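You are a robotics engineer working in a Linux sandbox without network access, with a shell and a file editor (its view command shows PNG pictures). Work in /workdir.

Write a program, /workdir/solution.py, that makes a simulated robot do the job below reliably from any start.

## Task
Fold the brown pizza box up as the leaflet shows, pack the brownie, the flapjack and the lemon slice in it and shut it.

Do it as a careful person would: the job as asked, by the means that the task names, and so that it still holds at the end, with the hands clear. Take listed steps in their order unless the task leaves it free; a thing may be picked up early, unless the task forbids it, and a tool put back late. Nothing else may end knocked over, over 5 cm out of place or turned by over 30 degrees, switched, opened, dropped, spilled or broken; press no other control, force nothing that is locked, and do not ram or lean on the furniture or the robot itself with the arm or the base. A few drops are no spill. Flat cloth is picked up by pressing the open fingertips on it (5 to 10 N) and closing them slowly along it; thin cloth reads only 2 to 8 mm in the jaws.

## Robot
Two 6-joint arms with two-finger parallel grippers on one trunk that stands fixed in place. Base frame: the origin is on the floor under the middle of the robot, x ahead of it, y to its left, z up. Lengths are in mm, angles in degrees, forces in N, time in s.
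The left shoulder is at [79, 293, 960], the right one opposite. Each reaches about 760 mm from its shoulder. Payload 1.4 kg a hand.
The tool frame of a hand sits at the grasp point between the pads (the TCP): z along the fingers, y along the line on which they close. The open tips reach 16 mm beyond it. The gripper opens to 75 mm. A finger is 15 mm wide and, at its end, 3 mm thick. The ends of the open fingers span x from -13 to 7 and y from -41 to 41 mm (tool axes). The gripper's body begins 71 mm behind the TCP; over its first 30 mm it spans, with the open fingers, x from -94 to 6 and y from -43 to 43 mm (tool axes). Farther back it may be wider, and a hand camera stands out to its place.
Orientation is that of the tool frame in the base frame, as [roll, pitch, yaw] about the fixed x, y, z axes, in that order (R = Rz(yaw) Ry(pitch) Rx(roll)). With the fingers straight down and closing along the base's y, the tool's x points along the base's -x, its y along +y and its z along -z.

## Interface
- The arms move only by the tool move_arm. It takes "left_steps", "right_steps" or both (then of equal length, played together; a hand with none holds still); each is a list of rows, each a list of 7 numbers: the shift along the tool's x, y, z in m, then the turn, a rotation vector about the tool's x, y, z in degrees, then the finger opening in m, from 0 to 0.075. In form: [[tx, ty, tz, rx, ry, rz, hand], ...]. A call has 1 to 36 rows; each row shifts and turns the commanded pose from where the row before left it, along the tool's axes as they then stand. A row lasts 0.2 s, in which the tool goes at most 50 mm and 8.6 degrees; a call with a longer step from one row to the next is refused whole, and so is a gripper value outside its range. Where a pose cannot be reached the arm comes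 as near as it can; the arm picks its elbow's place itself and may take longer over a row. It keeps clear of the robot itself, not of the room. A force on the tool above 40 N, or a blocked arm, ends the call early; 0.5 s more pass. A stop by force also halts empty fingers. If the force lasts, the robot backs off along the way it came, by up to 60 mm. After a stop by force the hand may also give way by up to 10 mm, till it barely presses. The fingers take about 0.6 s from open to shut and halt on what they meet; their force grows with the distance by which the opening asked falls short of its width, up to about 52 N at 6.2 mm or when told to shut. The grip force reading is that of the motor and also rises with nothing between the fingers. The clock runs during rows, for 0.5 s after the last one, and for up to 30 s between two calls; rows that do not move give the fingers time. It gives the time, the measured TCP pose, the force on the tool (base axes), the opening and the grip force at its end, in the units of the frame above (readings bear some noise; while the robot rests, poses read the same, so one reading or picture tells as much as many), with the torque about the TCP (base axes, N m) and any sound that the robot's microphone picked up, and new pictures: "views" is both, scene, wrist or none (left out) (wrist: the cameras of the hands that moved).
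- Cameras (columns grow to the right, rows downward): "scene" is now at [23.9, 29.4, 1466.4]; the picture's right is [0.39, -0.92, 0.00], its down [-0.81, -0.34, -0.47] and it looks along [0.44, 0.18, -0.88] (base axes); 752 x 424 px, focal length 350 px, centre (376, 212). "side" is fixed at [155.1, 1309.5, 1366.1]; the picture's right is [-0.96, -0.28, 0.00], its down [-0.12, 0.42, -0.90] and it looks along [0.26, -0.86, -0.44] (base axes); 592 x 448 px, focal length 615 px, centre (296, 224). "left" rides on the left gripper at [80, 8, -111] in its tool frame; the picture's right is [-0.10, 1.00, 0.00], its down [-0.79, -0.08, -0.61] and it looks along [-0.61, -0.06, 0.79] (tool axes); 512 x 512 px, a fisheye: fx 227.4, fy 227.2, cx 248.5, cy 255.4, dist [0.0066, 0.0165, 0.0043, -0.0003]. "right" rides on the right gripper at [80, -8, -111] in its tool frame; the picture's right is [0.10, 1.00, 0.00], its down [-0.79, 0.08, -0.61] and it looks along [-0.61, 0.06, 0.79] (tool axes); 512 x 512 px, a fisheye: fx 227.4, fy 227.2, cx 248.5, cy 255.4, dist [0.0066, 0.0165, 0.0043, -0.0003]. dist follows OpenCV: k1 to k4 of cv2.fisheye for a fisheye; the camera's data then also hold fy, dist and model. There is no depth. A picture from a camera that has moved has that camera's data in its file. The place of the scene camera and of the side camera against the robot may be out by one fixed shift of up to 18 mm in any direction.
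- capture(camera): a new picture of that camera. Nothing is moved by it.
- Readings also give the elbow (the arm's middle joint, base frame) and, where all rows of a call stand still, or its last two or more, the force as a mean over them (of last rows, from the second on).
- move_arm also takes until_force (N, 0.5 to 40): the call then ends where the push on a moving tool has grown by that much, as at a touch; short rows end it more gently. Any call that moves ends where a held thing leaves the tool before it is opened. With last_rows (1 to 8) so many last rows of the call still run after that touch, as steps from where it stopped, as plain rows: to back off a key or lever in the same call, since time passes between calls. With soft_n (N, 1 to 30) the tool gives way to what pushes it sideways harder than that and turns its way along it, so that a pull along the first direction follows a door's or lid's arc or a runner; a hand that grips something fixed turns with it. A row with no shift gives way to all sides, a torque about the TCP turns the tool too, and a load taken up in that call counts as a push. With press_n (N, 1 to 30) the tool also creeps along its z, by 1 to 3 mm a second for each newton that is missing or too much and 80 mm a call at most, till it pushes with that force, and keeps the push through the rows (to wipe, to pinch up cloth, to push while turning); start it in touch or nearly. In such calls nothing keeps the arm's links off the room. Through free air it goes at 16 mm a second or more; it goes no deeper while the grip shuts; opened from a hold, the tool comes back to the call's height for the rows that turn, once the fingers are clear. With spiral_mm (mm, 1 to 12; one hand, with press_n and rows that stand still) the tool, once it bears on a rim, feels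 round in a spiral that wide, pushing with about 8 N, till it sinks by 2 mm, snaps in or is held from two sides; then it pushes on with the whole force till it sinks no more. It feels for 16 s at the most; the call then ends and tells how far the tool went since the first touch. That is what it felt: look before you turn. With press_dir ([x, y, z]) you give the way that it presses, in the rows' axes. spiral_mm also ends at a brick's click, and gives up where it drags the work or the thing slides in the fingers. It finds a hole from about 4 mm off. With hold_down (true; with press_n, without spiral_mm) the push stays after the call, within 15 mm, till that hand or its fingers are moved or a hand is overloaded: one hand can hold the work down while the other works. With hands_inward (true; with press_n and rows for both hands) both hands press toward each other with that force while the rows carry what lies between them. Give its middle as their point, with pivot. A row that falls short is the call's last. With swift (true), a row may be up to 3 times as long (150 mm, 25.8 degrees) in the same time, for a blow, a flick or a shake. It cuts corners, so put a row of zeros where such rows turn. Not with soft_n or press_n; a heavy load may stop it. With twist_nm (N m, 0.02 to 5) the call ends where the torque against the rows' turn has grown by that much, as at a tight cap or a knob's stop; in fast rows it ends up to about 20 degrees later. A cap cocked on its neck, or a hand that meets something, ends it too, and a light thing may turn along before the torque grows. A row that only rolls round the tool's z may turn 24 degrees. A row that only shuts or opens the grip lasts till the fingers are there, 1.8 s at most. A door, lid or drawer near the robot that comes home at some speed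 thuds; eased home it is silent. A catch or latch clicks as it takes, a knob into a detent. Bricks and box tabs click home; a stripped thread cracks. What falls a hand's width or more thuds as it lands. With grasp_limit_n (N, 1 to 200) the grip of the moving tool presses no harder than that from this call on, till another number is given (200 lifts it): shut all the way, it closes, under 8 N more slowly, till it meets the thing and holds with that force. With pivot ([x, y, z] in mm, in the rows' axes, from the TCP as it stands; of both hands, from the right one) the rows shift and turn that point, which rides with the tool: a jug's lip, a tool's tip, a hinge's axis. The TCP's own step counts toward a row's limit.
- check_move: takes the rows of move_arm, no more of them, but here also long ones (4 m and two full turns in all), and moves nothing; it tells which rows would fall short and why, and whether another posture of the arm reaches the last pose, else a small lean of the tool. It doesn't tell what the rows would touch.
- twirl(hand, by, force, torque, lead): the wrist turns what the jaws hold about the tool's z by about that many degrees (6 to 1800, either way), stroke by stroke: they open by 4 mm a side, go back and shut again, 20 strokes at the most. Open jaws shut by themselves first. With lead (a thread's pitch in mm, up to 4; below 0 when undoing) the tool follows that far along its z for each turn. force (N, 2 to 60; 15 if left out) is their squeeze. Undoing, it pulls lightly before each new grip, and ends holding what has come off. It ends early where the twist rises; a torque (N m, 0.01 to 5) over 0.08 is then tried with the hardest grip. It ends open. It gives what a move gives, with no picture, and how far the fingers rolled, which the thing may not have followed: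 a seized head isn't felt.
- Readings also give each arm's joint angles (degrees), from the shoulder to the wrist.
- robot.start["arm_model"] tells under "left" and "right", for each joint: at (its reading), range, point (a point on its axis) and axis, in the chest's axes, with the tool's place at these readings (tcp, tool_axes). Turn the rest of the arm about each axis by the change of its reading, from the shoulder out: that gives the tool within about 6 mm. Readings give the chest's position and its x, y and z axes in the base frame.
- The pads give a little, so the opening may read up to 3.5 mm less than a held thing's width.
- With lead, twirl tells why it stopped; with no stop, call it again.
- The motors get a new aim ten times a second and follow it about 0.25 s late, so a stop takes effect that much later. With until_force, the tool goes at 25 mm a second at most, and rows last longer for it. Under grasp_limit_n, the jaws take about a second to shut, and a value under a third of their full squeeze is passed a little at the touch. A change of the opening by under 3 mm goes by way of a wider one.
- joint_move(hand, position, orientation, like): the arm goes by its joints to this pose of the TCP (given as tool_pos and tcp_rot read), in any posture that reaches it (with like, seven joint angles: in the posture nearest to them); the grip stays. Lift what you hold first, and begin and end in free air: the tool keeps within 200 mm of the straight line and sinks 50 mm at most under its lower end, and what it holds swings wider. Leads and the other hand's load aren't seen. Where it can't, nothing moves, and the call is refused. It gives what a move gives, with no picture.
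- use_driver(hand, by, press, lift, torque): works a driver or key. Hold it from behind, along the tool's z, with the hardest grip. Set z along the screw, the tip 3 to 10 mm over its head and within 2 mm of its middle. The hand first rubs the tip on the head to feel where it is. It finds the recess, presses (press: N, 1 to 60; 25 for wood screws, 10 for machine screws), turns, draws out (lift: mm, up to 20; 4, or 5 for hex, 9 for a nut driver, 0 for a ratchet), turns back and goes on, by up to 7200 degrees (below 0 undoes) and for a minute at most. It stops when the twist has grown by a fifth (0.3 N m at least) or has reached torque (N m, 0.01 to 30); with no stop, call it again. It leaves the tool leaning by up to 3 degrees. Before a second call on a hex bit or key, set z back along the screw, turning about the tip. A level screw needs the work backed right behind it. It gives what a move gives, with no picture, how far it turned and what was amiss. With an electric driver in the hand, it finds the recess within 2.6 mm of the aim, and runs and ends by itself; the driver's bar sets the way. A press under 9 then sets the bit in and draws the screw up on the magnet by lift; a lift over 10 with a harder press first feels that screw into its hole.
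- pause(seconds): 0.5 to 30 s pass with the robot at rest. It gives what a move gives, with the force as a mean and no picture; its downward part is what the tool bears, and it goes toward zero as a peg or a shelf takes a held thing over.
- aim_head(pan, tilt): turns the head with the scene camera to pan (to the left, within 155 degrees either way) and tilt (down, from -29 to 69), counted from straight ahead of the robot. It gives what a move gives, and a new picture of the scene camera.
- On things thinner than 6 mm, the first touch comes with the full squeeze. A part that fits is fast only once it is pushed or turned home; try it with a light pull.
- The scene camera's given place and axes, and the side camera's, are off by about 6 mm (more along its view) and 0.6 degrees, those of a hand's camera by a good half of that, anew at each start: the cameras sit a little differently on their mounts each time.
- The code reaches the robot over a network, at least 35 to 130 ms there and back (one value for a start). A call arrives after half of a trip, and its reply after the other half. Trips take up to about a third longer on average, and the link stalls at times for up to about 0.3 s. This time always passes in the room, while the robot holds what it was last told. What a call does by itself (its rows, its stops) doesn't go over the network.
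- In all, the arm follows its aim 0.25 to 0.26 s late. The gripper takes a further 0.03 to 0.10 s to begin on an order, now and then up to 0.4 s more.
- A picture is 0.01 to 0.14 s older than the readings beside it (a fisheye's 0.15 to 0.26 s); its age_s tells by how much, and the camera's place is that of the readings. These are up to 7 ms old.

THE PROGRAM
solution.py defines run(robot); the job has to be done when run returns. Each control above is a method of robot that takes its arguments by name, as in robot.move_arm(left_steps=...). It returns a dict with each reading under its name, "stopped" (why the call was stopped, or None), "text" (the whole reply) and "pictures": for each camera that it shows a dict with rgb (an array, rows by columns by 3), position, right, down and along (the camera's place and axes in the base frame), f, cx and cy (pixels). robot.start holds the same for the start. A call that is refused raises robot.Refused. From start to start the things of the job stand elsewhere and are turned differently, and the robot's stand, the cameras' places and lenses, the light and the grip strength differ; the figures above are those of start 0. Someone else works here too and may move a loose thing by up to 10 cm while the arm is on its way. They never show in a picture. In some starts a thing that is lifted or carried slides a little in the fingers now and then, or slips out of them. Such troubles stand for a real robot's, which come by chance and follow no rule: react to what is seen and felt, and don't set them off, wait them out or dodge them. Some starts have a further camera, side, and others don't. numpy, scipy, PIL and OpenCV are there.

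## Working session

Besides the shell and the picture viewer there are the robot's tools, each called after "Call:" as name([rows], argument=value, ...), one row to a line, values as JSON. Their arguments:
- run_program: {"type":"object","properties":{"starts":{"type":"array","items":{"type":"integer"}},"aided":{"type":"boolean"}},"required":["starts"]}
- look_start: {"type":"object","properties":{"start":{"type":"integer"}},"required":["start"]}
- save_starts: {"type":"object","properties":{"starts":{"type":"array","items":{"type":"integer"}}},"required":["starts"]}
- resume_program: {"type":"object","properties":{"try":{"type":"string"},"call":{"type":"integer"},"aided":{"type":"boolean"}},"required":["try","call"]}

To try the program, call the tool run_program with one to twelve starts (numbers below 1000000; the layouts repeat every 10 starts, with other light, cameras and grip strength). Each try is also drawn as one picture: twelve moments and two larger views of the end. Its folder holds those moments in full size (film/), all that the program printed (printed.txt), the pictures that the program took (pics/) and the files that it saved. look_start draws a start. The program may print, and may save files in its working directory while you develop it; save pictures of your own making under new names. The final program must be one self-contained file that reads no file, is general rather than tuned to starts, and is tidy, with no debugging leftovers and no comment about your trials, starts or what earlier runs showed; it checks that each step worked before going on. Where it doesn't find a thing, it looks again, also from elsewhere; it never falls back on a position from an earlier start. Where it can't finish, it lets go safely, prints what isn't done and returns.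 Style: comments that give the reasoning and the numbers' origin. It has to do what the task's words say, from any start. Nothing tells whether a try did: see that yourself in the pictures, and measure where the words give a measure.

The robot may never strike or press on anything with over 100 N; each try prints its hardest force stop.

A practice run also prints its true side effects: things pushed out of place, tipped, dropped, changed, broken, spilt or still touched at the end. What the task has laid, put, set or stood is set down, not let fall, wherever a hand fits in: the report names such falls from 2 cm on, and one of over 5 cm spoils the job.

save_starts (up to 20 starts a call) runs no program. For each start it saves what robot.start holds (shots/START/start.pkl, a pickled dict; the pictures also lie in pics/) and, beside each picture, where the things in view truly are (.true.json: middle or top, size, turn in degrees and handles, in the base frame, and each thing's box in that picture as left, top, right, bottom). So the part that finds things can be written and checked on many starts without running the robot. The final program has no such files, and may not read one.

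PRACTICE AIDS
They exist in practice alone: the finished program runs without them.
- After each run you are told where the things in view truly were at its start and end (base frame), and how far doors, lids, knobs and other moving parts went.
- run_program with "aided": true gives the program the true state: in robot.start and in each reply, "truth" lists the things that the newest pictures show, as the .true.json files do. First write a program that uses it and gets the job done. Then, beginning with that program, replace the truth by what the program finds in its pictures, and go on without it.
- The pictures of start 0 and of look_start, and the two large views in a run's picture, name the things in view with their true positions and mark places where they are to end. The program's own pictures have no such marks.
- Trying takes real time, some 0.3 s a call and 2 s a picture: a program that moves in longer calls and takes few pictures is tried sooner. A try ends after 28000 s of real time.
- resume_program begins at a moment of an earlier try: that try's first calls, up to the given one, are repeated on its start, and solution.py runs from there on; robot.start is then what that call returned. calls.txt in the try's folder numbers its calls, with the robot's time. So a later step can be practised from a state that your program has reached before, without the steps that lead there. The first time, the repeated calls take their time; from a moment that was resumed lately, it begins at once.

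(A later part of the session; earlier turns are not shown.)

```bash
cd /workdir/dev; cat a_core.py b_box.py
```

```text
import copy
import re

import cv2
import numpy as np
from scipy.ndimage import gaussian_filter, map_coordinates
from scipy.optimize import least_squares
from scipy.spatial import ConvexHull
from scipy.spatial.transform import Rotation

HANDS = ('left', 'right')
SIDE = {'left': 1.0, 'right': -1.0}
UP = np.array([0.0, 0.0, 1.0])
TABLE = 740.0


class Failed(Exception):
    """A step did not work and cannot be put right."""


# ---------------------------------------------------------------- geometry

def vec(*a):
    return np.array(a, float)


def unit(v):
    v = np.asarray(v, float)
    return v / np.linalg.norm(v)


def turn(v):
    """Rotation matrix of a rotation vector in degrees."""
    return cv2.Rodrigues(np.radians(np.asarray(v, float)))[0]


def turn_of(R):
    return np.degrees(Rotation.from_matrix(R).as_rotvec())


def cosd(a):
    return np.cos(np.radians(a))


def sind(a):
    return np.sin(np.radians(a))


def frame(z, x):
    """Tool axes with the fingers along z and the camera as near to x as can be."""
    z = unit(z)
    x = unit(np.asarray(x, float) - z * np.dot(x, z))
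    return np.c_[x, np.cross(z, x), z]


# The arm's links, from arm_model with all joints turned back to zero.
RANGE = np.array([[-148, 173], [-88, 118], [2, 175], [-88, 88], [2, 178], [-118, 118]], float)
UPPER, FORE, KINK = 264.0, np.hypot(60, 245), np.degrees(np.arctan2(60, 245))


def links(hand, q):
    """Points on the six joint axes, the axes, and the TCP's pose, for a faultless arm."""
    s = SIDE[hand]
    steps = [(60, 300 * s, 960), (20, 0, 0), (0, 0, 264), (-60, 0, 245), (0, 0, 74), (0, 0, 0)]
    axes = [(0, 0, -s), (0, 1, 0), (0, 1, 0), (0, 1, 0), (-s, 0, 0), (0, 1, 0)]
    p, R, P, A = np.zeros(3), np.eye(3), [], []
    for step, axis, angle in zip(steps, axes, q):
        p = p + R @ step
        P.append(p)
        A.append(R @ axis)
        R = R @ turn(np.multiply(axis, angle))
    return (np.array(P), np.array(A), p + R @ (44, -166.3 * s, 0),
            R @ np.array([[1, 0, 0], [0, 0, -s], [0, s, 0]]))


def joints_for(hand, p, R):
    """Elbow-up joint angles for a TCP pose, and the room left to the nearest limit in degrees.
    The last 12 mm of the reach are not used: with a straight elbow, friction reads as 40 N."""
    s, x, z = SIDE[hand], R[:, 0], R[:, 2]
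    w = p - 166.3 * z - 44 * x - (60, 300 * s, 960)
    swing = np.arctan2(w[1], w[0])
    out = vec(np.cos(swing), np.sin(swing), 0)
    pitch = np.arctan2(z @ out, z[2]) % (2 * np.pi)
    r, h = w @ out - 20 - 74 * np.sin(pitch), w[2] - 74 * np.cos(pitch)
    bend = np.arccos(np.clip((r * r + h * h - UPPER ** 2 - FORE ** 2) / (2 * UPPER * FORE), -1, 1))
    lean = np.arctan2(r, h) - np.arctan2(FORE * np.sin(bend), UPPER + FORE * np.cos(bend))
    x0 = np.cos(pitch) * out - np.sin(pitch) * UP
    q = np.degrees([-s * swing, lean, bend, pitch - lean - bend,
                    np.arccos(np.clip(s * (z[0] * out[1] - z[1] * out[0]), -1, 1)),
                    -s * np.arctan2(np.cross(x0, x) @ z, x0 @ x)]) + vec(0, 0, KINK, -KINK, 0, 0)
    return q, min((q - RANGE[:, 0]).min(), (RANGE[:, 1] - q).min(), (UPPER + FORE - np.hypot(r, h) - 12) / 1.5)


# ---------------------------------------------------------------- the arms

TIP = vec(0, 0, 16)                                   # middle of the fingers' ends, from the TCP
PLAY = vec(0.17, 0.0, 0.0, 0.13, 0.22, 0.26)          # half the gears' backlash, degrees
STIFF = np.radians(vec(80, 80, 80, 10, 10, 10))       # joint stiffness, N m a degree
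BASE_MIDDLE = vec(400, 0, 800)


class Arm:
    """One arm: how it differs from a faultless one, its friction, and what it was last told.

    All poses outside this class are true poses of the fingers' ends ("the tip")."""

    def __init__(self, hand, reading):
        self.hand = hand
        self.fault = np.zeros(18)      # joint zeros (6), shift and turn of the base (6) and of the camera (6)
        self.fingers = np.zeros(3)     # where the camera sees the tip, against where it should be
        self.drag = np.array([[0.4, 1.2, 1.1, 0.8, 0.7, 0.6]] * 2)   # lag by friction, going down and going up
        self.way = np.zeros(6)         # the way that each joint last went
        self.gap = 75.0
        self.read(reading)
        self.told = self.q.copy()
        self.aim = self.pose()
        self.aim_q = self.q.copy()
        self.push = np.zeros(6)

    def read(self, reading):
        """The pose reads finer than the joint angles, so the joints are taken from it."""
        R = Rotation.from_euler('xyz', reading[self.hand + '_tcp_rot'], degrees=True).as_matrix()
        self.q = joints_for(self.hand, vec(*reading[self.hand + '_tool_pos']), R)[0]
        self.force = vec(*reading.get(self.hand + '_mean force', reading[self.hand + '_contact_force']))
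        self.opening = reading[self.hand + '_finger_gap']

    def mount(self, q, way, fault):
        """True pose of the tool frame that the camera's data refer to."""
        _, _, p, R = links(self.hand, q + fault[:6] - PLAY * way)
        B = turn(fault[9:12])
        p, R = B @ (p - BASE_MIDDLE) + BASE_MIDDLE + fault[6:9], B @ R
        return p + R @ fault[12:15], R @ turn(fault[15:18])

    def pose(self, q=None):
        p, R = self.mount(self.q if q is None else q, self.way, self.fault)
        return p + R @ (TIP + self.fingers), R

    def solve(self, p, R):
        """Joint readings (backlash aside) that bring the tip to a pose, and the room left."""
        f = self.fault
        Rf = R @ turn(f[15:18]).T
        pf = p - R @ (TIP + self.fingers) - Rf @ f[12:15]
        B = turn(f[9:12])
        q, room = joints_for(self.hand, B.T @ (pf - f[6:9] - BASE_MIDDLE) + BASE_MIDDLE, B.T @ Rf)
        q = q - f[:6]
        return q, min(room, (q - RANGE[:, 0]).min(), (RANGE[:, 1] - q).min())

    def order(self, p, R, push):
        """The joint order that brings the tip to a pose: past it by each joint's friction,
        and by the give of the soft joints under the force that the tip is to exert."""
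        q, room = self.solve(p, R)
        if room < 0:
            raise Failed('the %s hand cannot reach %s' % (self.hand, np.round(p)))
        step = q - self.aim_q
        self.way = np.clip(self.way + step / 0.12, -1, 1)
        self.aim, self.aim_q, self.push = (p, R), q, push
        P, A, tcp, axes = links(self.hand, q)
        give = (np.cross(A, (tcp + axes @ TIP - P) / 1000) @ push[:3] + A @ push[3:]) / STIFF
        q = q + self.way * (PLAY + np.where(self.way > 0, self.drag[1], self.drag[0]))
        # An arm counts as blocked once it stays about 110 mm behind its order.
        for share in np.arange(1, 0, -0.03):
            if np.linalg.norm(links(self.hand, q + share * give)[2] - tcp) < 100:
                break
        return q + share * give

    def force_for(self, shift):
        """The change of push that would move the tip so far, were it free."""
        P, A, tcp, axes = links(self.hand, self.q)
        J = np.cross(A, tcp + axes @ TIP - P)
        return np.linalg.solve(J.T @ (J * np.radians(1 / STIFF)[:, None]) / 1000, shift)

    def rows_to(self, q, gap):
        """Rows from the last order to a new one; one row, unless that would be too long."""
        _, _, p0, R0 = links(self.hand, self.told)
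        _, _, p1, R1 = links(self.hand, q)
        spin = turn_of(R0.T @ R1)
        self.told, self.gap = q, gap
        return R0.T @ (p1 - p0), spin, gap


def cut_rows(shift, spin, gap, n):
    return [[*(turn(spin * i / n).T @ shift / n / 1000), *(spin / n), gap / 1000] for i in range(n)]


class Way:
    """A pose on a hand's way. speed is in mm a row; push is the force that the hand is to exert
    (at the tip, or at the point `at`), and twist a torque on top of it.
    The tip goes there in a straight line or, if `free`, by turning each joint evenly."""

    def __init__(self, p, R, gap=None, speed=35.0, push=(0, 0, 0), at=None, twist=(0, 0, 0), free=False):
        self.p, self.R, self.gap, self.speed, self.free = vec(*p), R, gap, speed, free
        self.push = np.r_[push, vec(*twist) + (0 if at is None else np.cross(at - self.p, push) / 1000)]


class Body:
    """Moves the hands along ways given in true coordinates."""

    def __init__(self, robot):
        self.robot = robot
        self.last = robot.start
        self.arms = {h: Arm(h, robot.start) for h in HANDS}
        self.heard = ''

    def call(self, name, **args):
        reply = getattr(self.robot, name)(**args)
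        if 'left_tool_pos' in reply:
            self.last = reply
            for arm in self.arms.values():
                arm.read(reply)
        self.heard += ' '.join(line for line in reply['text'].split('\n') if 'sound' in line or 'hear' in line)
        return reply

    def orders(self, hand, ways):
        arm, out = self.arms[hand], []
        gap = arm.gap
        for w in ways:
            (p0, R0), push0, gap0 = arm.aim, arm.push, gap
            gap = gap if w.gap is None else w.gap
            spin = turn_of(R0.T @ w.R)
            n = int(np.ceil(max(np.linalg.norm(w.p - p0) / w.speed, np.linalg.norm(spin) / min(7.0, 2.5 + w.speed / 4),
                                np.linalg.norm((w.push - push0) * (1, 1, 1, 5, 5, 5)) / 3.0, abs(gap - gap0) / 25.0, 1)))
            q0, q1 = arm.aim_q, arm.solve(w.p, w.R)[0]
            for t in np.arange(1, n + 1) / n:
                p, R = p0 + (w.p - p0) * t, R0 @ turn(spin * t)
                if w.free and t < 1:
                    p, R = arm.pose(q0 + (q1 - q0) * t + PLAY * arm.way)
                out.append((arm.order(p, R, push0 + (w.push - push0) * t), gap0 + (gap - gap0) * t))
        return out

    def play(self, orders, rest=1, carrying=False, **options):
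        """Sends joint orders as rows, both hands in step."""
        count, done = max(len(o) for o in orders.values()) + rest, 0
        while done < count:
            rows, owner = {h: [] for h in orders}, []
            while done < count and len(owner) < 30:
                legs = {h: self.arms[h].rows_to(*o[min(done, len(o) - 1)]) for h, o in orders.items()}
                n = max(int(max(np.linalg.norm(s) / 49.0, np.linalg.norm(r) / 8.4)) + 1 for s, r, _ in legs.values())
                for h in orders:
                    rows[h] += cut_rows(*legs[h], n)
                owner += [done] * n
                done += 1
            reply = self.call('move_arm', **{h + '_steps': r for h, r in rows.items()}, **options)
            why = reply['stopped'] or ''.join(line for line in reply['text'].split('\n') if 'out of reach' in line)
            if not why:
                continue
            if reply['stopped']:      # a stop lets both arms go slack
                orders = {h: orders.get(h, [(arm.told, arm.gap)]) for h, arm in self.arms.items()}
            for h in orders:
                self.arms[h].told = self.arms[h].q.copy()
            if 'held thing' in why and not carrying:
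                # Card that touches both fingers counts as held; its coming free is no mishap.
                row = re.search(r'row (\d+)', why)
                done = min(owner[min(int(row[1]), len(owner)) - 1] if row else done, count - 1)
                continue
            for h in orders:
                arm = self.arms[h]
                arm.aim, arm.aim_q, arm.push = arm.pose(), arm.q.copy(), np.zeros(6)
            raise Failed('a move was cut short: ' + why)

    def move(self, rest=1, left=None, right=None, **options):
        ways = {h: w if isinstance(w, list) else [w] for h, w in zip(HANDS, (left, right)) if w}
        self.play({h: self.orders(h, w) for h, w in ways.items()}, rest, **options)

    def release(self, hand, way, **options):
        """Opens the fingers and waits till they read so: a hand that rose sooner would take the work along."""
        for _ in range(3):
            self.move(**{hand: way}, rest=3, **options)
            if self.arms[hand].opening > way.gap - 8:
                return
        raise Failed('the %s fingers do not open' % hand)

    def miss(self, hand):
        arm = self.arms[hand]
        return arm.pose()[0] - arm.aim[0]

    def settle(self, *hands, within=1.0):
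        """In free air: nudges each joint that has stuck short of its aim, or slid past it."""
        for _ in range(3):
            orders = {}
            for h in hands:
                arm = self.arms[h]
                if np.linalg.norm(self.miss(h)) < within:
                    continue
                left = arm.aim_q + PLAY * arm.way - arm.q
                q = arm.told.copy()
                for j in np.nonzero(abs(left) > 0.06)[0]:
                    s = np.sign(left[j])
                    if (arm.told[j] - arm.q[j]) * s > 0.6 * arm.drag[int(s > 0), j]:
                        q[j] += left[j]
                    else:
                        q[j] = arm.aim_q[j] + s * (PLAY[j] + 0.9 * arm.drag[int(s > 0), j])
                    arm.way[j] = s
                orders[h] = [(q, arm.gap)]
            if not orders:
                return
            before = {h: self.arms[h].q.copy() for h in orders}
            self.play(orders, rest=0)
            for h in orders:
                self.learn_drag(h, before[h], 0.08)

    def learn_drag(self, hand, before, least):
        """A joint that has just crept toward its order lags it by exactly its friction."""
        arm = self.arms[hand]
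        for j in range(6):
            s = np.sign(arm.q[j] - before[j])
            lag = (arm.told[j] - arm.q[j]) * s
            if abs(arm.q[j] - before[j]) > least and s == arm.way[j] and 0 < lag < 2.5:
                arm.drag[int(s > 0), j] += 0.35 * (lag - arm.drag[int(s > 0), j])


# ---------------------------------------------------------------- the box

CARD = 2.9
FACE = CARD / 2
BASE_W, BASE_L, WALL = 91.6, 96.6, 53.0


def whole(half):
    return half + [(-x, y) for x, y in half[::-1]]


def make_panels():
    """The flat blank in its own frame: x across, y from the front wall to the lid, z up from
    the card's middle. Each panel: its parent, a point on its crease, the crease's axis (a
    positive turn folds it up), and its outline, anticlockwise."""
    P = {'base': (None, (0, 0), (0, 0), whole([(91.6, -96.6), (91.6, 96.6)])),
         'front': ('base', (0, -96.6), (-1, 0), whole([(91.6, -149.6), (91.6, -96.6)])),
         'top': ('front', (0, -149.6), (-1, 0), whole([(88.5, -156.5), (88.5, -149.6)])),
         'inner': ('top', (0, -156.5), (-1, 0), whole([(34, -207.6), (34, -210.7), (68, -210.7), (68, -207.6),
                                                      (86.7, -207.6), (88.5, -156.5)])),
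         'back': ('base', (0, 96.6), (1, 0), whole([(90.3, 96.6), (90.3, 149.5)])),
         'lid': ('back', (0, 149.5), (1, 0), whole([(87, 149.5), (87, 333)])),
         'flap': ('lid', (0, 333), (1, 0), whole([(82.4, 333), (70.8, 378.8)]))}
    for name, s in (('+', 1), ('-', -1)):
        def own(points):
            return [(s * x, y) for x, y in points][::s]
        P['side' + name] = ('base', (91.6 * s, 0), (0, -s), own([(91.6, -93.1), (144.8, -93.1), (144.8, 93.1), (91.6, 93.1)]))
        P['front ear' + name] = ('side' + name, (0, -93.1), (-1, 0),
                                 own([(93.5, -153.2), (133.2, -153.2), (142.9, -133.7), (142.9, -93.1), (93.5, -93.1)]))
        P['back ear' + name] = ('side' + name, (0, 93.1), (1, 0),
                                own([(93.5, 93.1), (142.9, 93.1), (142.9, 133.7), (133.2, 153.4), (93.5, 153.4)]))
        P['wing' + name] = ('lid', (87 * s, 0), (0, -s), own([(87, 156), (99, 160.5), (111, 169), (122.5, 185),
                                                              (132.5, 205), (132.5, 310), (87, 326.8)]))
    return {n: (parent, vec(*at, 0), vec(*axis, 0), np.c_[np.array(line, float), np.zeros(len(line))])
            for n, (parent, at, axis, line) in P.items()}


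PANELS = make_panels()
CREASES = [n for n in PANELS if n != 'base']


def panel_poses(angles):
    """Each panel's turn and shift from the flat blank, in the box's frame."""
    out = {'base': (np.eye(3), np.zeros(3))}
    for name in CREASES:
        parent, at, axis, _ = PANELS[name]
        R, t = out[parent]
        Q = turn(axis * angles[name])
        out[name] = (R @ Q, R @ (at - Q @ at) + t)
    return out


def family(name):
    """The numbers of the panels that turn with a crease."""
    return [list(PANELS).index(name)] + [k for child in CREASES if PANELS[child][0] == name for k in family(child)]


class Faces:
    """A thing's flat faces, and points along their outlines with the outward direction at each."""

    def __init__(self, lines, thickness, step):
        self.lines, self.half, self.hulls = lines, thickness / 2, []
        face, at, out = [], [], []
        for k, line in enumerate(lines):
            self.hulls.append(ConvexHull(line[:, :2]).equations)
            for a, b in zip(line, np.roll(line, -1, 0)):
                length = np.linalg.norm(b - a)
                for t in np.linspace(3.5, length - 3.5, max(2, int(length / step))) if length > 12 else ():
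                    face.append(k)
                    at.append(a + (b - a) * t / length)
                    out.append(np.cross(b - a, UP) / length)
        self.face, self.at, self.out = np.array(face), np.array(at), np.array(out)


class Thing:
    """Something on the table: its place (x, y, yaw) and the angles of its creases, if any."""

    def __init__(self, x, y, yaw):
        self.place, self.angles = vec(x, y, yaw), {}

    def moved(self, place=None, **angles):
        """The same thing at another place, or with some creases at other angles."""
        other = copy.copy(self)
        other.place, other.angles = vec(*(self.place if place is None else place)), {**self.angles, **angles}
        return other

    def corners(self):
        return [line @ R.T + t for line, R, t in zip(self.faces.lines, *self.poses())]

    def distance(self, place):
        """How far it lies from a place; a degree counts as 2 mm, as it does 115 mm from the middle."""
        return np.linalg.norm((self.place - place) * (1, 1, 2))


class Box(Thing):
    """The box. It may be rocked forward about the foot of its front wall."""
    faces = Faces([line for _, _, _, line in PANELS.values()], CARD, 5.0)
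    foot = vec(0, -BASE_L - FACE, -FACE)
    name, rock = 'card', 0.0

    def __init__(self, x, y, yaw):
        super().__init__(x, y, yaw)
        self.angles = dict.fromkeys(CREASES, 0.0)

    @property
    def R(self):
        return turn(UP * self.place[2]) @ turn((self.rock, 0, 0))

    def rocked(self, rock):
        other = self.moved()
        other.rock = rock
        return other

    def at(self, *p):
        """A point of the box's frame in the room."""
        return vec(*self.place[:2], TABLE + FACE) + turn(UP * self.place[2]) @ self.foot + self.R @ (p - self.foot)

    def local(self, p):
        return (p - self.at(0, 0, 0)) @ self.R

    def poses(self):
        R, t = map(np.array, zip(*panel_poses(self.angles).values()))
        return self.R @ R, t @ self.R.T + self.at(0, 0, 0)

    def point(self, name, x, y, z=0.0):
        """A point of the flat blank in the room, and its panel's axes."""
        R, t = panel_poses(self.angles)[name]
        return self.at(*(R @ vec(x, y, z) + t)), self.R @ R


CAKE = vec(100, 40, 21)


class Cake(Thing):
    """A slice: a block whose length lies along its yaw."""
    faces = Faces([np.c_[whole([(a / 2, -b / 2), (a / 2, b / 2)]), np.zeros(4)]
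                   for a, b in CAKE[[[0, 1], [0, 2], [0, 2], [2, 1], [2, 1]]]], 0.0, 4.0)
    sides = np.array([turn(v) for v in ((0, 0, 0), (90, 0, 0), (-90, 0, 0), (0, 90, 0), (0, -90, 0))])

    def __init__(self, name, x, y, yaw, floor=TABLE):
        super().__init__(x, y, yaw)
        self.name, self.floor = name, floor

    def poses(self):
        R = turn(UP * self.place[2])
        return R @ self.sides, (self.sides[:, :, 2] * CAKE / 2) @ R.T + vec(*self.place[:2], self.floor + CAKE[2] / 2)


def crease(box, name, along=0.0):
    """A crease in the room: the point `along` mm from its middle (counted in the blank's x or y),
    its axis, and the parent panel's outward direction and normal."""
    parent, at, axis, line = PANELS[name]
    R, t = panel_poses(box.angles)[parent]
    run = abs(axis)
    on = line[np.linalg.norm(np.cross(line - at, axis), axis=1) < 0.1] @ run
    p = at + run * ((on.min() + on.max()) / 2 + along)
    return box.at(*(R @ p + t)), box.R @ R @ axis, box.R @ R @ np.cross(UP, axis), box.R @ R @ UP
```

```bash
cd /workdir/dev; cat c_see.py
```

```text
# ---------------------------------------------------------------- seeing

# Colours as the logs of red over blue ("warmth") and of red over green: light and shade leave these as they are.
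COLOURS = {'grey': (0, 0), 'card': (0.42, 0.16), 'brownie': (0.42, 0.28), 'flapjack': (0.93, 0.32), 'lemon slice': (1.04, 0.13)}
CAKES = ('brownie', 'flapjack', 'lemon slice')
WARM = 0.22      # half way from grey to card


class View:
    """A picture with its camera's place p and axes R (columns: right, down, along)."""

    def __init__(self, picture):
        self.lens = {k: v for k, v in picture.items() if k in ('f', 'fy', 'cx', 'cy', 'dist')}
        self.lens['cx'] -= 0.5       # the arrays count from a pixel's middle, the lens from its corner
        self.lens['cy'] -= 0.9
        self.p = vec(*picture['position'])
        self.R = Rotation.from_matrix(np.c_[picture['right'], picture['down'], picture['along']]).as_matrix()
        self.rgb = gaussian_filter(np.asarray(picture['rgb'], np.float32), (0.6, 0.6, 0))
        # Most bright things in view (table, wall, leaflet) are grey, which tells the exposure and the colour cast.
        logs = np.log(self.rgb + 4)
        logs -= np.median(logs[logs[..., 2] > np.percentile(logs[..., 2], 85)], 0)
        self.blue, self.hue = logs[..., 2], logs[..., :1] - logs[..., :0:-1]
        self.warmth = self.hue[..., 0]
        dark = (self.blue < -0.8) & (self.warmth < 0.15)      # the hands, and what is in their way
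        self.robot = cv2.dilate(cv2.morphologyEx(dark.astype(np.float32), cv2.MORPH_OPEN, np.ones((3, 3))), np.ones((5, 5)))

    def coloured(self, name):
        """Where the picture has a thing's colour."""
        hue = gaussian_filter(self.hue, (0.8, 0.8, 0))
        off = {n: np.linalg.norm((hue - c) * (1, 2), axis=2) for n, c in COLOURS.items()}
        return np.float32((off[name] == np.min(list(off.values()), 0)) & (off[name] < 0.3))

    def pixels(self, P):
        x, y, z = np.moveaxis((P - self.p) @ self.R, -1, 0)
        L = self.lens
        if 'dist' in L:
            r = np.hypot(x, y) + 1e-9
            t = np.arctan2(r, z)
            s = t * np.polyval([*L['dist'][::-1], 1], t * t) / r
        else:
            s = 1 / np.maximum(z, 1e-3)
        return np.stack([L['cx'] + L['f'] * x * s, L['cy'] + L.get('fy', L['f']) * y * s], -1)

    def ray(self, u, v):
        L = self.lens
        x, y = (u - L['cx']) / L['f'], (v - L['cy']) / L.get('fy', L['f'])
        if 'dist' not in L:
            return self.R @ unit((x, y, 1))
        t = r = np.hypot(x, y) + 1e-9
        for _ in range(12):
            t = r / np.polyval([*L['dist'][::-1], 1], t * t)
        return self.R @ vec(np.sin(t) * x / r, np.sin(t) * y / r, np.cos(t))

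    def shows(self, uv):
        h, w = self.warmth.shape
        ok = (uv[..., 0] > 4) & (uv[..., 0] < w - 5) & (uv[..., 1] > 4) & (uv[..., 1] < h - 5)
        if 'dist' in self.lens:
            ok &= np.hypot(uv[..., 0] - self.lens['cx'], uv[..., 1] - self.lens['cy']) < 248
        return ok


def sample(image, uv):
    return map_coordinates(image, [uv[..., 1], uv[..., 0]], order=1, mode='nearest')


def rims(thing, sides, pick):
    """Outline points in the room, each on the given side of its face's thickness."""
    R, t = thing.poses()
    face = thing.faces.face[pick]
    return np.einsum('nij,nj->ni', R[face], thing.faces.at[pick] + sides[:, None] * UP) + t[face]


class Outline:
    """Where a camera should see a thing's faces end in front of something else."""

    def __init__(self, thing, view, only=None):
        faces = thing.faces
        R, t = thing.poses()
        pick = np.nonzero(np.isin(faces.face, range(len(R)) if only is None else only))[0]
        P, N = rims(thing, np.zeros(len(pick)), pick), R[faces.face[pick], :, 2]
        O = np.einsum('nij,nj->ni', R[faces.face[pick]], faces.out[pick])
        w = np.cross(P - view.p, np.cross(N, O))
        w *= (np.where(np.sum(w * O, 1) < 0, -1, 1) / (np.linalg.norm(w, axis=1) + 1e-9))[:, None]
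        sides = faces.half * np.sign(np.sum(w * N, 1))
        P = P + sides[:, None] * N
        # A ray just outside the outline has to pass every face, or meet it well behind.
        rays = P + 1.5 * w - view.p
        behind = np.full(len(P), np.inf)
        for Rk, tk, hull in zip(R, t, faces.hulls):
            eye, d = (view.p - tk) @ Rk, rays @ Rk
            far = -eye[2] / np.where(abs(d[:, 2]) < 1e-9, 1e-9, d[:, 2])
            inside = ((eye[:2] + far[:, None] * d[:, :2]) @ hull[:, :2].T + hull[:, 2] < 0.5).all(1)
            behind = np.where(inside & (far > 0), np.minimum(behind, (far - 1) * np.linalg.norm(rays, axis=1)), behind)
        uv = view.pixels(P)
        keep = (behind > 12) & view.shows(uv)
        self.view, self.pick, self.sides, self.uv = view, pick[keep], sides[keep], uv[keep]
        self.clear = np.isinf(behind[keep])
        along = view.pixels(P[keep] + np.cross(N, O)[keep]) - self.uv
        self.m = np.c_[along[:, 1], -along[:, 0]] / (np.linalg.norm(along, axis=1)[:, None] + 1e-9)
        self.m *= np.where(np.sum(self.m * (view.pixels((P + w)[keep]) - self.uv), 1) < 0, -1, 1)[:, None]

    def steps(self, reach):
        """The best step across the outline within so many pixels: its place, its height, and whether
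        the thing shows there at all. Card and cakes are darker in blue than the table, and a cut
        edge is darker than the card behind it."""
        view, s = self.view, np.arange(-reach - 3.5, reach + 3.51, 0.5)
        X = self.uv[:, None] + s[None, :, None] * self.m[:, None]
        along = self.m[:, None, ::-1] * (1.5, -1.5)
        blue = sum(sample(view.blue, X + k * along) for k in (-1, 0, 1)) / 3
        warm = sample(view.warmth, X)
        inner, outer = warm[:, :-12], warm[:, 12:]
        score = (blue[:, 8:-4] - blue[:, 4:-8]) * (inner > WARM) * np.where(self.clear[:, None], inner - outer > 0.15, outer > WARM)
        k, rows = (np.minimum(score, 0.25 + 0.3 * score) * (1 - 0.3 * (s[6:-6] / (reach + 1)) ** 2)).argmax(1), np.arange(len(X))
        k = k.clip(1, score.shape[1] - 2)
        a, b, c = score[rows, k - 1], score[rows, k], score[rows, k + 1]
        d = s[6:-6][k] + np.clip(0.25 * (a - c) / np.minimum(a - 2 * b + c, -1e-6), -0.5, 0.5)
        hidden = sample(view.robot, self.uv) > 0.3
        return self.uv + d[:, None] * self.m, np.where(hidden, 0, b), ~hidden


def agreement(thing, views, only=None, reach=1.0):
    """Of the outline's points that show, how many have an edge under them, and how many there are."""
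    found = [Outline(thing, view, only).steps(reach) for view in views]
    return sum(np.clip(height / 0.16, 0, 1).sum() for _, height, _ in found), sum(shown.sum() for _, _, shown in found)


def refine(thing, views, spread, reaches=(6, 3, 1.5), only=None):
    """Fits a thing's place and some of its angles to the edges in the pictures. `spread` tells by how
    much each of them may be off: 'place' (x, y, yaw), or a crease."""
    names = [n for n in spread if n != 'place']
    start = np.r_[thing.place, [thing.angles[n] for n in names]]
    size = np.r_[spread['place'], [spread[n] for n in names]]

    def posed(x):
        return thing.moved(x[:3], **dict(zip(names, x[3:])))
    x = start
    for reach in reaches:
        marks = []
        for view in views:
            line = Outline(posed(x), view, only)
            found, height, _ = line.steps(reach)
            ok = height > 0.1
            marks.append((view, line.sides[ok], line.pick[ok], found[ok], line.m[ok] * np.where(line.clear[ok], 1, 0.5)[:, None]))

        def misfit(x):
            now = posed(x)
            return np.concatenate([np.sum((view.pixels(rims(now, sides, pick)) - found) * m, 1)
                                   for view, sides, pick, found, m in marks] + [(x - start) / size])
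        x = least_squares(misfit, x, loss='cauchy', f_scale=max(0.5, reach / 4), x_scale=size, max_nfev=25).x
    return posed(x)


def scan(box, views, name, least=0):
    """Tries a crease at all angles, the front and the back wall together with the creases that hang on
    them. The likeliest few are fitted, and that is kept whose edges are then best seen."""
    # Unless the inner wall is right in, the front wall springs back by 40 degrees or more.
    tries = {'front': [dict(front=a, top=b / 2, inner=b / 2) for a in range(0, 51, 5) for b in range(0, 121, 10)]
             + [dict(front=90, top=80, inner=100)],
             'back': [dict(back=a, lid=b) for a in range(0, 96, 6) for b in range(0, 97, 4)]
             }.get(name, [{name: a} for a in range(least, 88 if 'side' in name else 125, 3)])

    def merit(box, reach=1.5):
        hits, count = agreement(box, views, family(name), reach)
        return hits - 0.45 * count
    boxes = [box.moved(**angles) for angles in tries]
    if len(tries[0]) > 1:
        spread = {'place': (3, 3, 2), **dict.fromkeys(tries[0], 5.0)}
        boxes = [refine(b, views, spread, (4, 2)) for b in sorted(boxes, key=lambda b: merit(b, 4))[-5:]]
    return max(boxes, key=merit)


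CELL = 3.0      # mm a pixel in pictures of the table from straight above


def from_above(view, low, high):
    """Points of a patch of the table, where they lie in the picture, and whether they show."""
    x, y = np.meshgrid(np.arange(low[0], high[0], CELL), np.arange(low[1], high[1], CELL))
    P = np.stack([x, y, np.full_like(x, TABLE)], -1)
    uv = view.pixels(P)
    return P, uv, view.shows(uv) & ((P - view.p) @ view.R[:, 2] > 0)


def shadow(thing, view, low, shape, grow=0.0):
    """The part of a patch of the table that a thing hides from a camera."""
    mask = np.zeros(shape, np.uint8)
    for P in thing.corners():
        d = P - view.p
        d[:, 2] = np.minimum(d[:, 2], -30)
        flat = view.p[:2] + d[:, :2] * ((TABLE - view.p[2]) / d[:, 2:])
        cv2.fillPoly(mask, [np.round((flat - low) / CELL * 16).astype(np.int32)], 1, shift=4)
    return cv2.distanceTransform(1 - mask, cv2.DIST_L2, 3) * CELL <= grow


def search(thing, view, within, turns, others=()):
    """Slides the thing's shape over the table, at each of the turns. Returns the best place and a score
    of 1 at most: how much of a 12 mm rim inside its outline is dark or brown, and outside it is not,
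    times the share of its middle that has its colour."""
    size = 12 * CELL + max(np.linalg.norm(P[:, :2] - thing.place[:2], axis=1).max() + 1.5 * (P[:, 2].max() - TABLE) for P in thing.corners())
    low = thing.place[:2] - size
    P, uv, shown = from_above(view, low - within, low + 2 * size + within)
    solid = np.float32((view.warmth > WARM) | (view.blue < -0.55))
    if thing.name == 'card':      # cakes count as part of the box, since they may lie in it
        own = np.float32(view.warmth > WARM)
    else:                         # and card counts as ground for a cake
        own = view.coloured(thing.name)
        solid *= 1 - cv2.morphologyEx(view.coloured('card'), cv2.MORPH_OPEN, np.ones((5, 5)))
    shown &= sample(view.robot * (1 - cv2.dilate(own, np.ones((9, 9)))), uv) < 0.5
    for other in others:
        shown &= ~shadow(other, view, low - within, shown.shape, 6)
    solid, own = (2 * sample(solid, uv) - 1) * shown, np.where(shown, sample(own, uv), 0.3)

    def mean(image, weight):
        return cv2.matchTemplate(np.float32(image), np.float32(weight / abs(weight).sum()), cv2.TM_CCORR)
    best = (-np.inf, None)
    for spin in turns:
        mask = shadow(thing.moved(thing.place + (0, 0, spin)), view, low, (int(2 * size / CELL),) * 2).astype(np.uint8)
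        inside, outside = (cv2.distanceTransform(m, cv2.DIST_L2, 3) * CELL for m in (mask, 1 - mask))
        score = mean(solid, np.where(mask, inside < 13, -1.0 * (outside < 13))) * np.minimum(1.4 * mean(own, 1.0 * (inside > 9)), 1)
        row, column = np.unravel_index(score.argmax(), score.shape)
        if score.max() > best[0]:
            best = score.max(), thing.moved(thing.place + (*(vec(column, row) * CELL - within), spin))
    return best[1], best[0]


def table_edges(view):
    """The x of the table's near edge and the y of its right end: long straight steps from grey up to white."""
    P, uv, shown = from_above(view, (170, -650), (700, 500))
    blue = sample(view.blue, uv)
    grey = shown & (sample(view.warmth, uv) < WARM)

    def edge(blue, grey):
        step = np.clip(blue[:, 4:] - blue[:, :-4], 0, 0.3) * (grey[:, 4:] & grey[:, :-4] & (blue[:, 4:] > -0.35))
        return gaussian_filter(step.sum(0), 1).argmax() + 2
    near = edge(blue, grey)
    return P[0, near, 0], P[edge(blue[:200, near:].T, grey[:200, near:].T), 0, 1]


def fit_camera(view, box, shift, spin, reaches):
    """Moves a camera, which may be out by so many mm and degrees, until the flat blank's outline falls
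    on its picture. Returns the fit's information matrix, or None where the outline is not there."""
    prior = np.repeat((shift, spin), 3) / 0.3      # against a scatter of 0.3 pixels
    start, x = (view.p, view.R), np.zeros(6)

    def place(x):
        view.p, view.R = start[0] + x[:3], turn(x[3:]) @ start[1]
    for reach in reaches:
        line = Outline(box, view)
        found, height, _ = line.steps(reach)
        ok = height > 0.15
        P = rims(box, line.sides[ok], line.pick[ok])

        def misfit(x):
            place(x)
            return np.r_[np.sum((view.pixels(P) - found[ok]) * line.m[ok], 1), x / prior]
        fit = least_squares(misfit, x, loss='cauchy', f_scale=max(0.5, reach / 6))
        x = fit.x
        place(x)
    if np.sum(abs(fit.fun[:-6]) < 0.7) < max(70, 0.65 * ok.sum()):
        place(np.zeros(6))
        return None
    return fit.jac.T @ fit.jac


def tip_offset(view, p, R, gap):
    """How far the fingers' ends lie from where the camera's data put them (tool axes).
    Each finger's end is the topmost point of a dark shape; it is the corner at x = 7."""
    rays = []
    half = gap / 2 + 1.5
    for s in (-1, 1):
        guess = view.pixels(p + R @ vec(7, s * half, 16))
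        u, v = np.meshgrid(np.arange(-14, 14, 0.25), np.arange(-14, 14, 0.25))
        grey = sample(view.rgb[..., 0], np.stack([u + guess[0], v + guess[1]], -1))
        dark, light = np.percentile(grey, 3), np.median(grey[:40])
        shape = grey < (dark + light) / 2
        count, label = cv2.connectedComponents(shape.astype(np.uint8))
        if light < 1.7 * dark or not shape[-1].any():
            return None
        shape = label == np.bincount(label[-1][shape[-1]]).argmax()
        top = np.nonzero(shape.any(1))[0][0]
        if top < 4 or top > 96:
            return None
        rays.append(view.ray(guess[0] + u[top:top + 4][shape[top:top + 4]].mean(), guess[1] + v[top, 0]))
    far = np.linalg.lstsq(np.c_[-rays[0], rays[1]], 2 * half * R[:, 1], rcond=None)[0]
    return R.T @ (view.p + (far[0] * rays[0] + far[1] * rays[1]) / 2 - p) - vec(7, 0, 16)


# How far an arm's faults may be expected to go: joint zeros, base, camera (degrees and mm).
FAULT_SIZE = vec(1.5, 1.5, 1.5, 2.5, 2, 2.5, 6, 6, 6, 1, 1, 1, 4, 4, 4, 1, 1, 2)


def calibrate(arms, places, sightings):
    """Fits both arms' faults, and the places where the blank has lain, to the hand cameras' views of it."""
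    def misfit(x):
        boxes, out = [Box(*place) for place in x[36:].reshape(-1, 3)], []
        for hand, q, way, (lens_p, lens_R), k, (p_in_box, R_in_box), weight in sightings:
            p, R = arms[hand].mount(q, way, x[:18] if hand == 'left' else x[18:36])
            out.append(weight @ np.r_[p + R @ lens_p - boxes[k].at(*p_in_box), turn_of(R @ lens_R @ (boxes[k].R @ R_in_box).T)])
        return np.r_[np.ravel(out), x[:36] / np.tile(FAULT_SIZE, 2), (x[36:] - np.ravel(places)) / 30]

    fit = least_squares(misfit, np.r_[arms['left'].fault, arms['right'].fault, np.ravel(places)], loss='soft_l1', f_scale=2, ftol=1e-4)
    arms['left'].fault, arms['right'].fault = fit.x[:18], fit.x[18:36]
    LOG('resid', fit.fun[:6 * len(sightings)].reshape(-1, 6).std(0))   #D
    return list(fit.x[36:].reshape(-1, 3))
```

```bash
cd /workdir/dev; cat d_job0.py i_run.py e.py
```

```text
# ---------------------------------------------------------------- looking about

def heading(deg):
    return vec(cosd(deg), sind(deg), 0)


def outward(hand, p):
    return unit((np.asarray(p) - (60, 300 * SIDE[hand], 0)) * (1, 1, 0))


def hand_axes(hand, p, out=0.0, aside=0.0, roll=0.0):
    """Fingers down at p, leaning away from the shoulder by `out`, to the left by `aside`, and rolled."""
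    e = outward(hand, p)
    z = np.tan(np.radians(out)) * e + np.tan(np.radians(aside)) * np.cross(UP, e) - UP
    return frame(z, -e) @ turn(UP * roll)


# Postures for the survey, spread over those of the work: the tip's place from the blank's middle
# (ahead, toward the hand's own side, up), then the hand's lean, lean aside and roll.
POSTURES = ((-60, 60, 150, 5, 0, 0), (-20, -10, 100, 30, -20, 50), (-40, 100, 110, 10, 20, -50),
            (0, 0, 200, 5, 0, 0), (20, 40, 90, 35, 20, 0), (-80, 20, 90, -5, -15, -20), (-50, -30, 120, 25, 10, 60))


class Eyes(Body):
    """Adds the cameras, and what they have shown."""

    def __init__(self, robot):
        super().__init__(robot)
        self.box, self.cakes = None, {}
        self.scene = None              # the scene camera's pose, once it has been checked against the hands'
        self.sightings, self.places, self.tips = [], [], {h: [] for h in HANDS}

    def hand_view(self, hand):
        """A picture from a hand's camera, placed by what is known of the arm's faults."""
        arm = self.arms[hand]
        view = View(self.call('capture', camera=hand)['pictures'][hand])
        _, _, p, R = links(hand, arm.q)
        view.mount = R.T @ (view.p - p), R.T @ view.R
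        p, R = arm.mount(arm.q, arm.way, arm.fault)
        view.p, view.R, view.tool = p + R @ view.mount[0], R @ view.mount[1], (p, R)
        keep(self, view, hand)   #D
        return view

    def scene_view(self):
        view = View(self.call('capture', camera='scene')['pictures']['scene'])
        view.p, view.R = self.scene or (view.p, view.R)
        keep(self, view, 'scene')   #D
        return view

    def park_way(self, hand):
        p = vec(270, 430 * SIDE[hand], 960)
        return Way(p, hand_axes(hand, p, 5), speed=45, free=True)

    def park(self, *hands):
        self.move(**{h: self.park_way(h) for h in hands})

    def look_way(self, hand, p, out=5.0, aside=0.0, roll=0.0):
        """Open fingers over p, so that the camera sees what lies there; nearer and more aslant if need be."""
        for lean in np.arange(out, 60, 2):
            R = hand_axes(hand, p, lean, aside, roll)
            if self.arms[hand].solve(p, R)[1] > 14:
                break
            p = p - 8 * outward(hand, p)
        return Way(p, R, 75, speed=45, free=True)

    def find_blank(self):
        """The flat blank in the scene camera's picture. The head turns only if it is not there."""
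        for turned in (None, (25, 55), (-10, 55), (8, 45)):
            if turned:
                self.call('aim_head', pan=turned[0], tilt=turned[1])
                self.scene = None
            view = self.scene_view()
            blank, score = search(Box(480, 150, 0), view, vec(220, 320), np.arange(-60, 61, 5))
            if score > 0.35:
                return refine(blank, [view], {'place': (20, 20, 10)}, (4, 2, 1.5)), view
        raise Failed('the flat box is nowhere to be seen')

    def sight(self, hand, way):
        """Looks at the blank from one posture and notes where that puts the camera and the fingers."""
        arm = self.arms[hand]
        self.move(**{hand: way}, rest=2)
        view = self.hand_view(hand)
        tip = tip_offset(view, *view.tool, arm.opening)
        if tip is not None:
            self.tips[hand].append(tip)
        blank = search(self.box, view, vec(75, 75), np.arange(-12, 13, 3))[0]
        info = fit_camera(view, blank, 20, 6, (22, 14, 8, 5, 3))
        LOG(hand, 'tip', tip, 'fit', info is not None)   #D
        if info is not None:
            # A picture's own scatter (half a pixel), and what the arm's model cannot follow.
            spread = np.linalg.inv(info) * 0.25 + np.diag(vec(0.4, 0.4, 0.4, 0.1, 0.1, 0.1) ** 2)
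            self.sightings.append((hand, arm.q.copy(), arm.way.copy(), view.mount, len(self.places) - 1,
                                   (blank.local(view.p), blank.R.T @ view.R), np.linalg.inv(np.linalg.cholesky(spread))))

    def survey(self, postures):
        """Each hand looks at the flat blank, whose shape is known, from several postures. That gives the
        arms' faults, and then the scene camera's. It counts only if the blank lay still meanwhile."""
        self.park(*HANDS)
        self.box = self.find_blank()[0]
        for _ in range(3):
            self.places.append(self.box.place)
            old = len(self.sightings)
            for hand, s in SIDE.items():
                for x, y, z, out, aside, roll in postures:
                    self.sight(hand, self.look_way(hand, self.box.at(0, 0, z) + (x, s * y, 0), out, s * aside, s * roll))
                p, R = self.arms[hand].aim
                self.move(**{hand: [Way(p + 40 * UP, R), self.park_way(hand)]})
            self.box, view = self.find_blank()
            if self.box.distance(self.places[-1]) > 3:
                del self.sightings[old:]
            elif all(sum(s[0] == h for s in self.sightings) > 1 and self.tips[h] for h in HANDS):
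                break
        else:
            raise Failed('the hand cameras do not find the flat box')
        self.places = calibrate(self.arms, self.places, self.sightings)
        for hand, arm in self.arms.items():
            # The pads' rounded ends reach 2 mm beyond the corner that the camera sees.
            arm.fingers = np.median(self.tips[hand], 0) + 2 * UP
            arm.aim = arm.pose(arm.aim_q + PLAY * arm.way)
        self.box.place = self.places[-1]
        if fit_camera(view, self.box, 15, 0.8, (12, 6, 3, 2)) is not None:
            self.scene = view.p, view.R
        self.edge, self.end = table_edges(view)
        gauge(self)   #D

    def get_ready(self):
        """From this pose of the head the scene camera sees the whole of the table that is in reach."""
        self.park(*HANDS)
        self.call('aim_head', pan=8, tilt=58)
        self.scene = None
        self.survey(POSTURES[:3])

    def fit_box(self, views, unsure=()):
        """The box as the pictures show it, or None. `unsure` are creases that may stand at any angle."""
        best, most, angles = None, 0, self.box.angles
        # Till the roll holds them, standing sides may have been pushed outward, though not flat.
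        least = {n: 51 for n in ('side+', 'side-') if angles[n] > 40 and angles['front'] < 80}
        unsure = {**least, **dict.fromkeys(unsure, 0)}
        found = search(self.box, views[0], vec(130, 130), np.arange(-24, 25, 4))[0]
        sure = [k for k in range(len(PANELS)) if not any(k in family(name) for name in unsure)]
        for box in [found] if self.box.distance(found.place) < 8 else [self.box, found]:
            box = refine(box, views, {'place': (10, 10, 5)}, (8, 4), sure)
            for name in unsure:
                box = scan(box, views, name, unsure[name])
            # The roll holds the sides and the ears; till then they may give, as the back and the lid do after it.
            loose = ('back', 'lid') if box.angles['front'] > 80 else [n for n in CREASES if abs(box.angles[n]) > 5]
            box = refine(box, views, {'place': (5, 5, 3), **dict.fromkeys(loose, 3.0), **dict.fromkeys(unsure, 5.0)}, (4, 2, 1.5))
            hits, count = agreement(box, views)
            LOG('   fit', round(hits), count)   #D
            if hits > max(most, 0.4 * count, 40):
                best, most = box, hits
        return best

    def look(self, *unsure, hand='left', y=25.0):
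        """Looks down on the box, from elsewhere if that does not show it, and takes over what is seen."""
        for shift in ((0, 0, 0), (-50, 50 * SIDE[hand], 20), (-50, -50, 20)):
            self.move(**{hand: self.look_way(hand, self.box.at(0, y * SIDE[hand], 195) + shift)}, rest=2)
            view = self.hand_view(hand)
            box = self.fit_box([view], unsure)
            if box:
                self.box = box
                versus(self, 'look')   #D
                self.park(hand)
                return view
        raise Failed('the box is not where it was')

    def seen_in(self, view):
        """The box, with its creases as they are known, where a picture shows it; the old one if that fits better."""
        seen = refine(search(self.box, view, vec(130, 130), np.arange(-24, 25, 6))[0], [view], {'place': (10, 10, 5)}, (8, 4, 2))
        near = refine(self.box, [view], {'place': (6, 6, 3)}, (8, 4, 2))
        LOG('   confirm', seen.place - self.box.place, near.place - self.box.place, [round(agreement(b, [view])[0]) for b in (seen, near, self.box)])   #D
        return max((self.box, near, seen), key=lambda box: agreement(box, [view])[0])

    def confirm(self, hand):
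        """A last look from just above: someone may have moved the box while the hand was on its way.
        The two hands' cameras may disagree by 8 mm or so, which is no cause for alarm."""
        seen = self.seen_in(self.hand_view(hand))
        if self.box.distance(seen.place) > 15:
            self.box = seen
            raise Failed('the box has been moved')
        return seen

    def put_down(self):
        """Sets down what the hands hold up, before they let go of it."""

    def draw_back(self, hand):
        """Lets go and rises clear of the box, toward the hand's own shoulder."""
        arm = self.arms[hand]
        p, R = arm.pose()
        if np.linalg.norm(p - self.park_way(hand).p) < 20:
            return
        if arm.opening > arm.gap + 1:
            self.release(hand, Way(p, R, min(arm.opening + 30, 75)))
        rise = [Way(p + z * UP - 0.2 * z * outward(hand, p), R, speed=20) for z in range(20, 121, 20)]
        self.move(**{hand: [w for w in rise if w.p[2] < TABLE + 220 and arm.solve(w.p, R)[1] > 5] + [self.park_way(hand)]})

    def withdraw(self):
        """Takes both hands safely off the work. Where one is in the other's way, that one goes on the second round."""
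        for step, *hand in [(self.put_down,)] + [(self.draw_back, hand) for hand in HANDS * 2]:
            try:
                step(*hand)
            except (Failed, self.robot.Refused) as why:
                print('drawing back:', why)
                LOG('!! drawing back', why)   #D

    def attempt(self, what, step):
        """Whether a step runs to its end. If it does not, the hands are drawn back."""
        try:
            step()
            return True
        except (Failed, self.robot.Refused) as why:
            print('%s: %s' % (what, why))
            LOG('!!', what, why)   #D
            self.withdraw()
            return False

    def insist(self, what, done, step, check, tries=5):
        """Does a step, looks, and does it again until the look shows that it has worked."""
        for _ in range(tries):
            if done():
                return
            self.attempt(what, step)
            if not self.attempt('checking on ' + what, check):
                check()
        if not done():
            raise Failed(what + ' did not work')


# ---------------------------------------------------------------- the job

# Each step with the number of goes that it gets; those with one go repeat their own parts till they have worked.
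STEPS = (('find the box', Packer.get_ready, 3),
         ('make room for folding', Packer.clear_cakes, 3),
         ('slide the flat box into reach', Packer.place_blank, 3),
         ('fold the sides up', Packer.fold_sides, 1),
         ('fold the ears in', Packer.fold_ears, 1),
         ('roll the front wall over the ears', Packer.fold_front, 1),
         ('raise the back wall and the lid', Packer.raise_back, 1),
         ("fold in the lid's wings and flap", Packer.fold_lid_edges, 1),
         ('pack the cakes', Packer.pack, 1),
         ('shut the lid', Packer.shut, 1))


def run(robot):
    job = Packer(robot)
    job = make(Packer, robot)   #D
    for k, (what, step, goes) in enumerate(STEPS):
        if k < getattr(job, 'stage', 0): continue   #D
        job.stage = k   #D
        if not any(job.attempt(what, lambda: step(job)) for _ in range(goes)):
            print('Not done:', '; '.join(what for what, _, _ in STEPS[k:]))
            return
        job.stage = k + 1; mark(job, 'K%d' % (k + 1))   #D
    print('The box is folded, packed and shut.')


_run = run
def run(robot):
    if robot.start['time_s'] > 1 and RESUME is None:
        print(robot.start['text'])
        for c in ('scene', 'left', 'right'): robot.capture(camera=c)
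        return
    try:
        _run(robot)
    except Exception:
        LOG(traceback.format_exc()[-700:])
```

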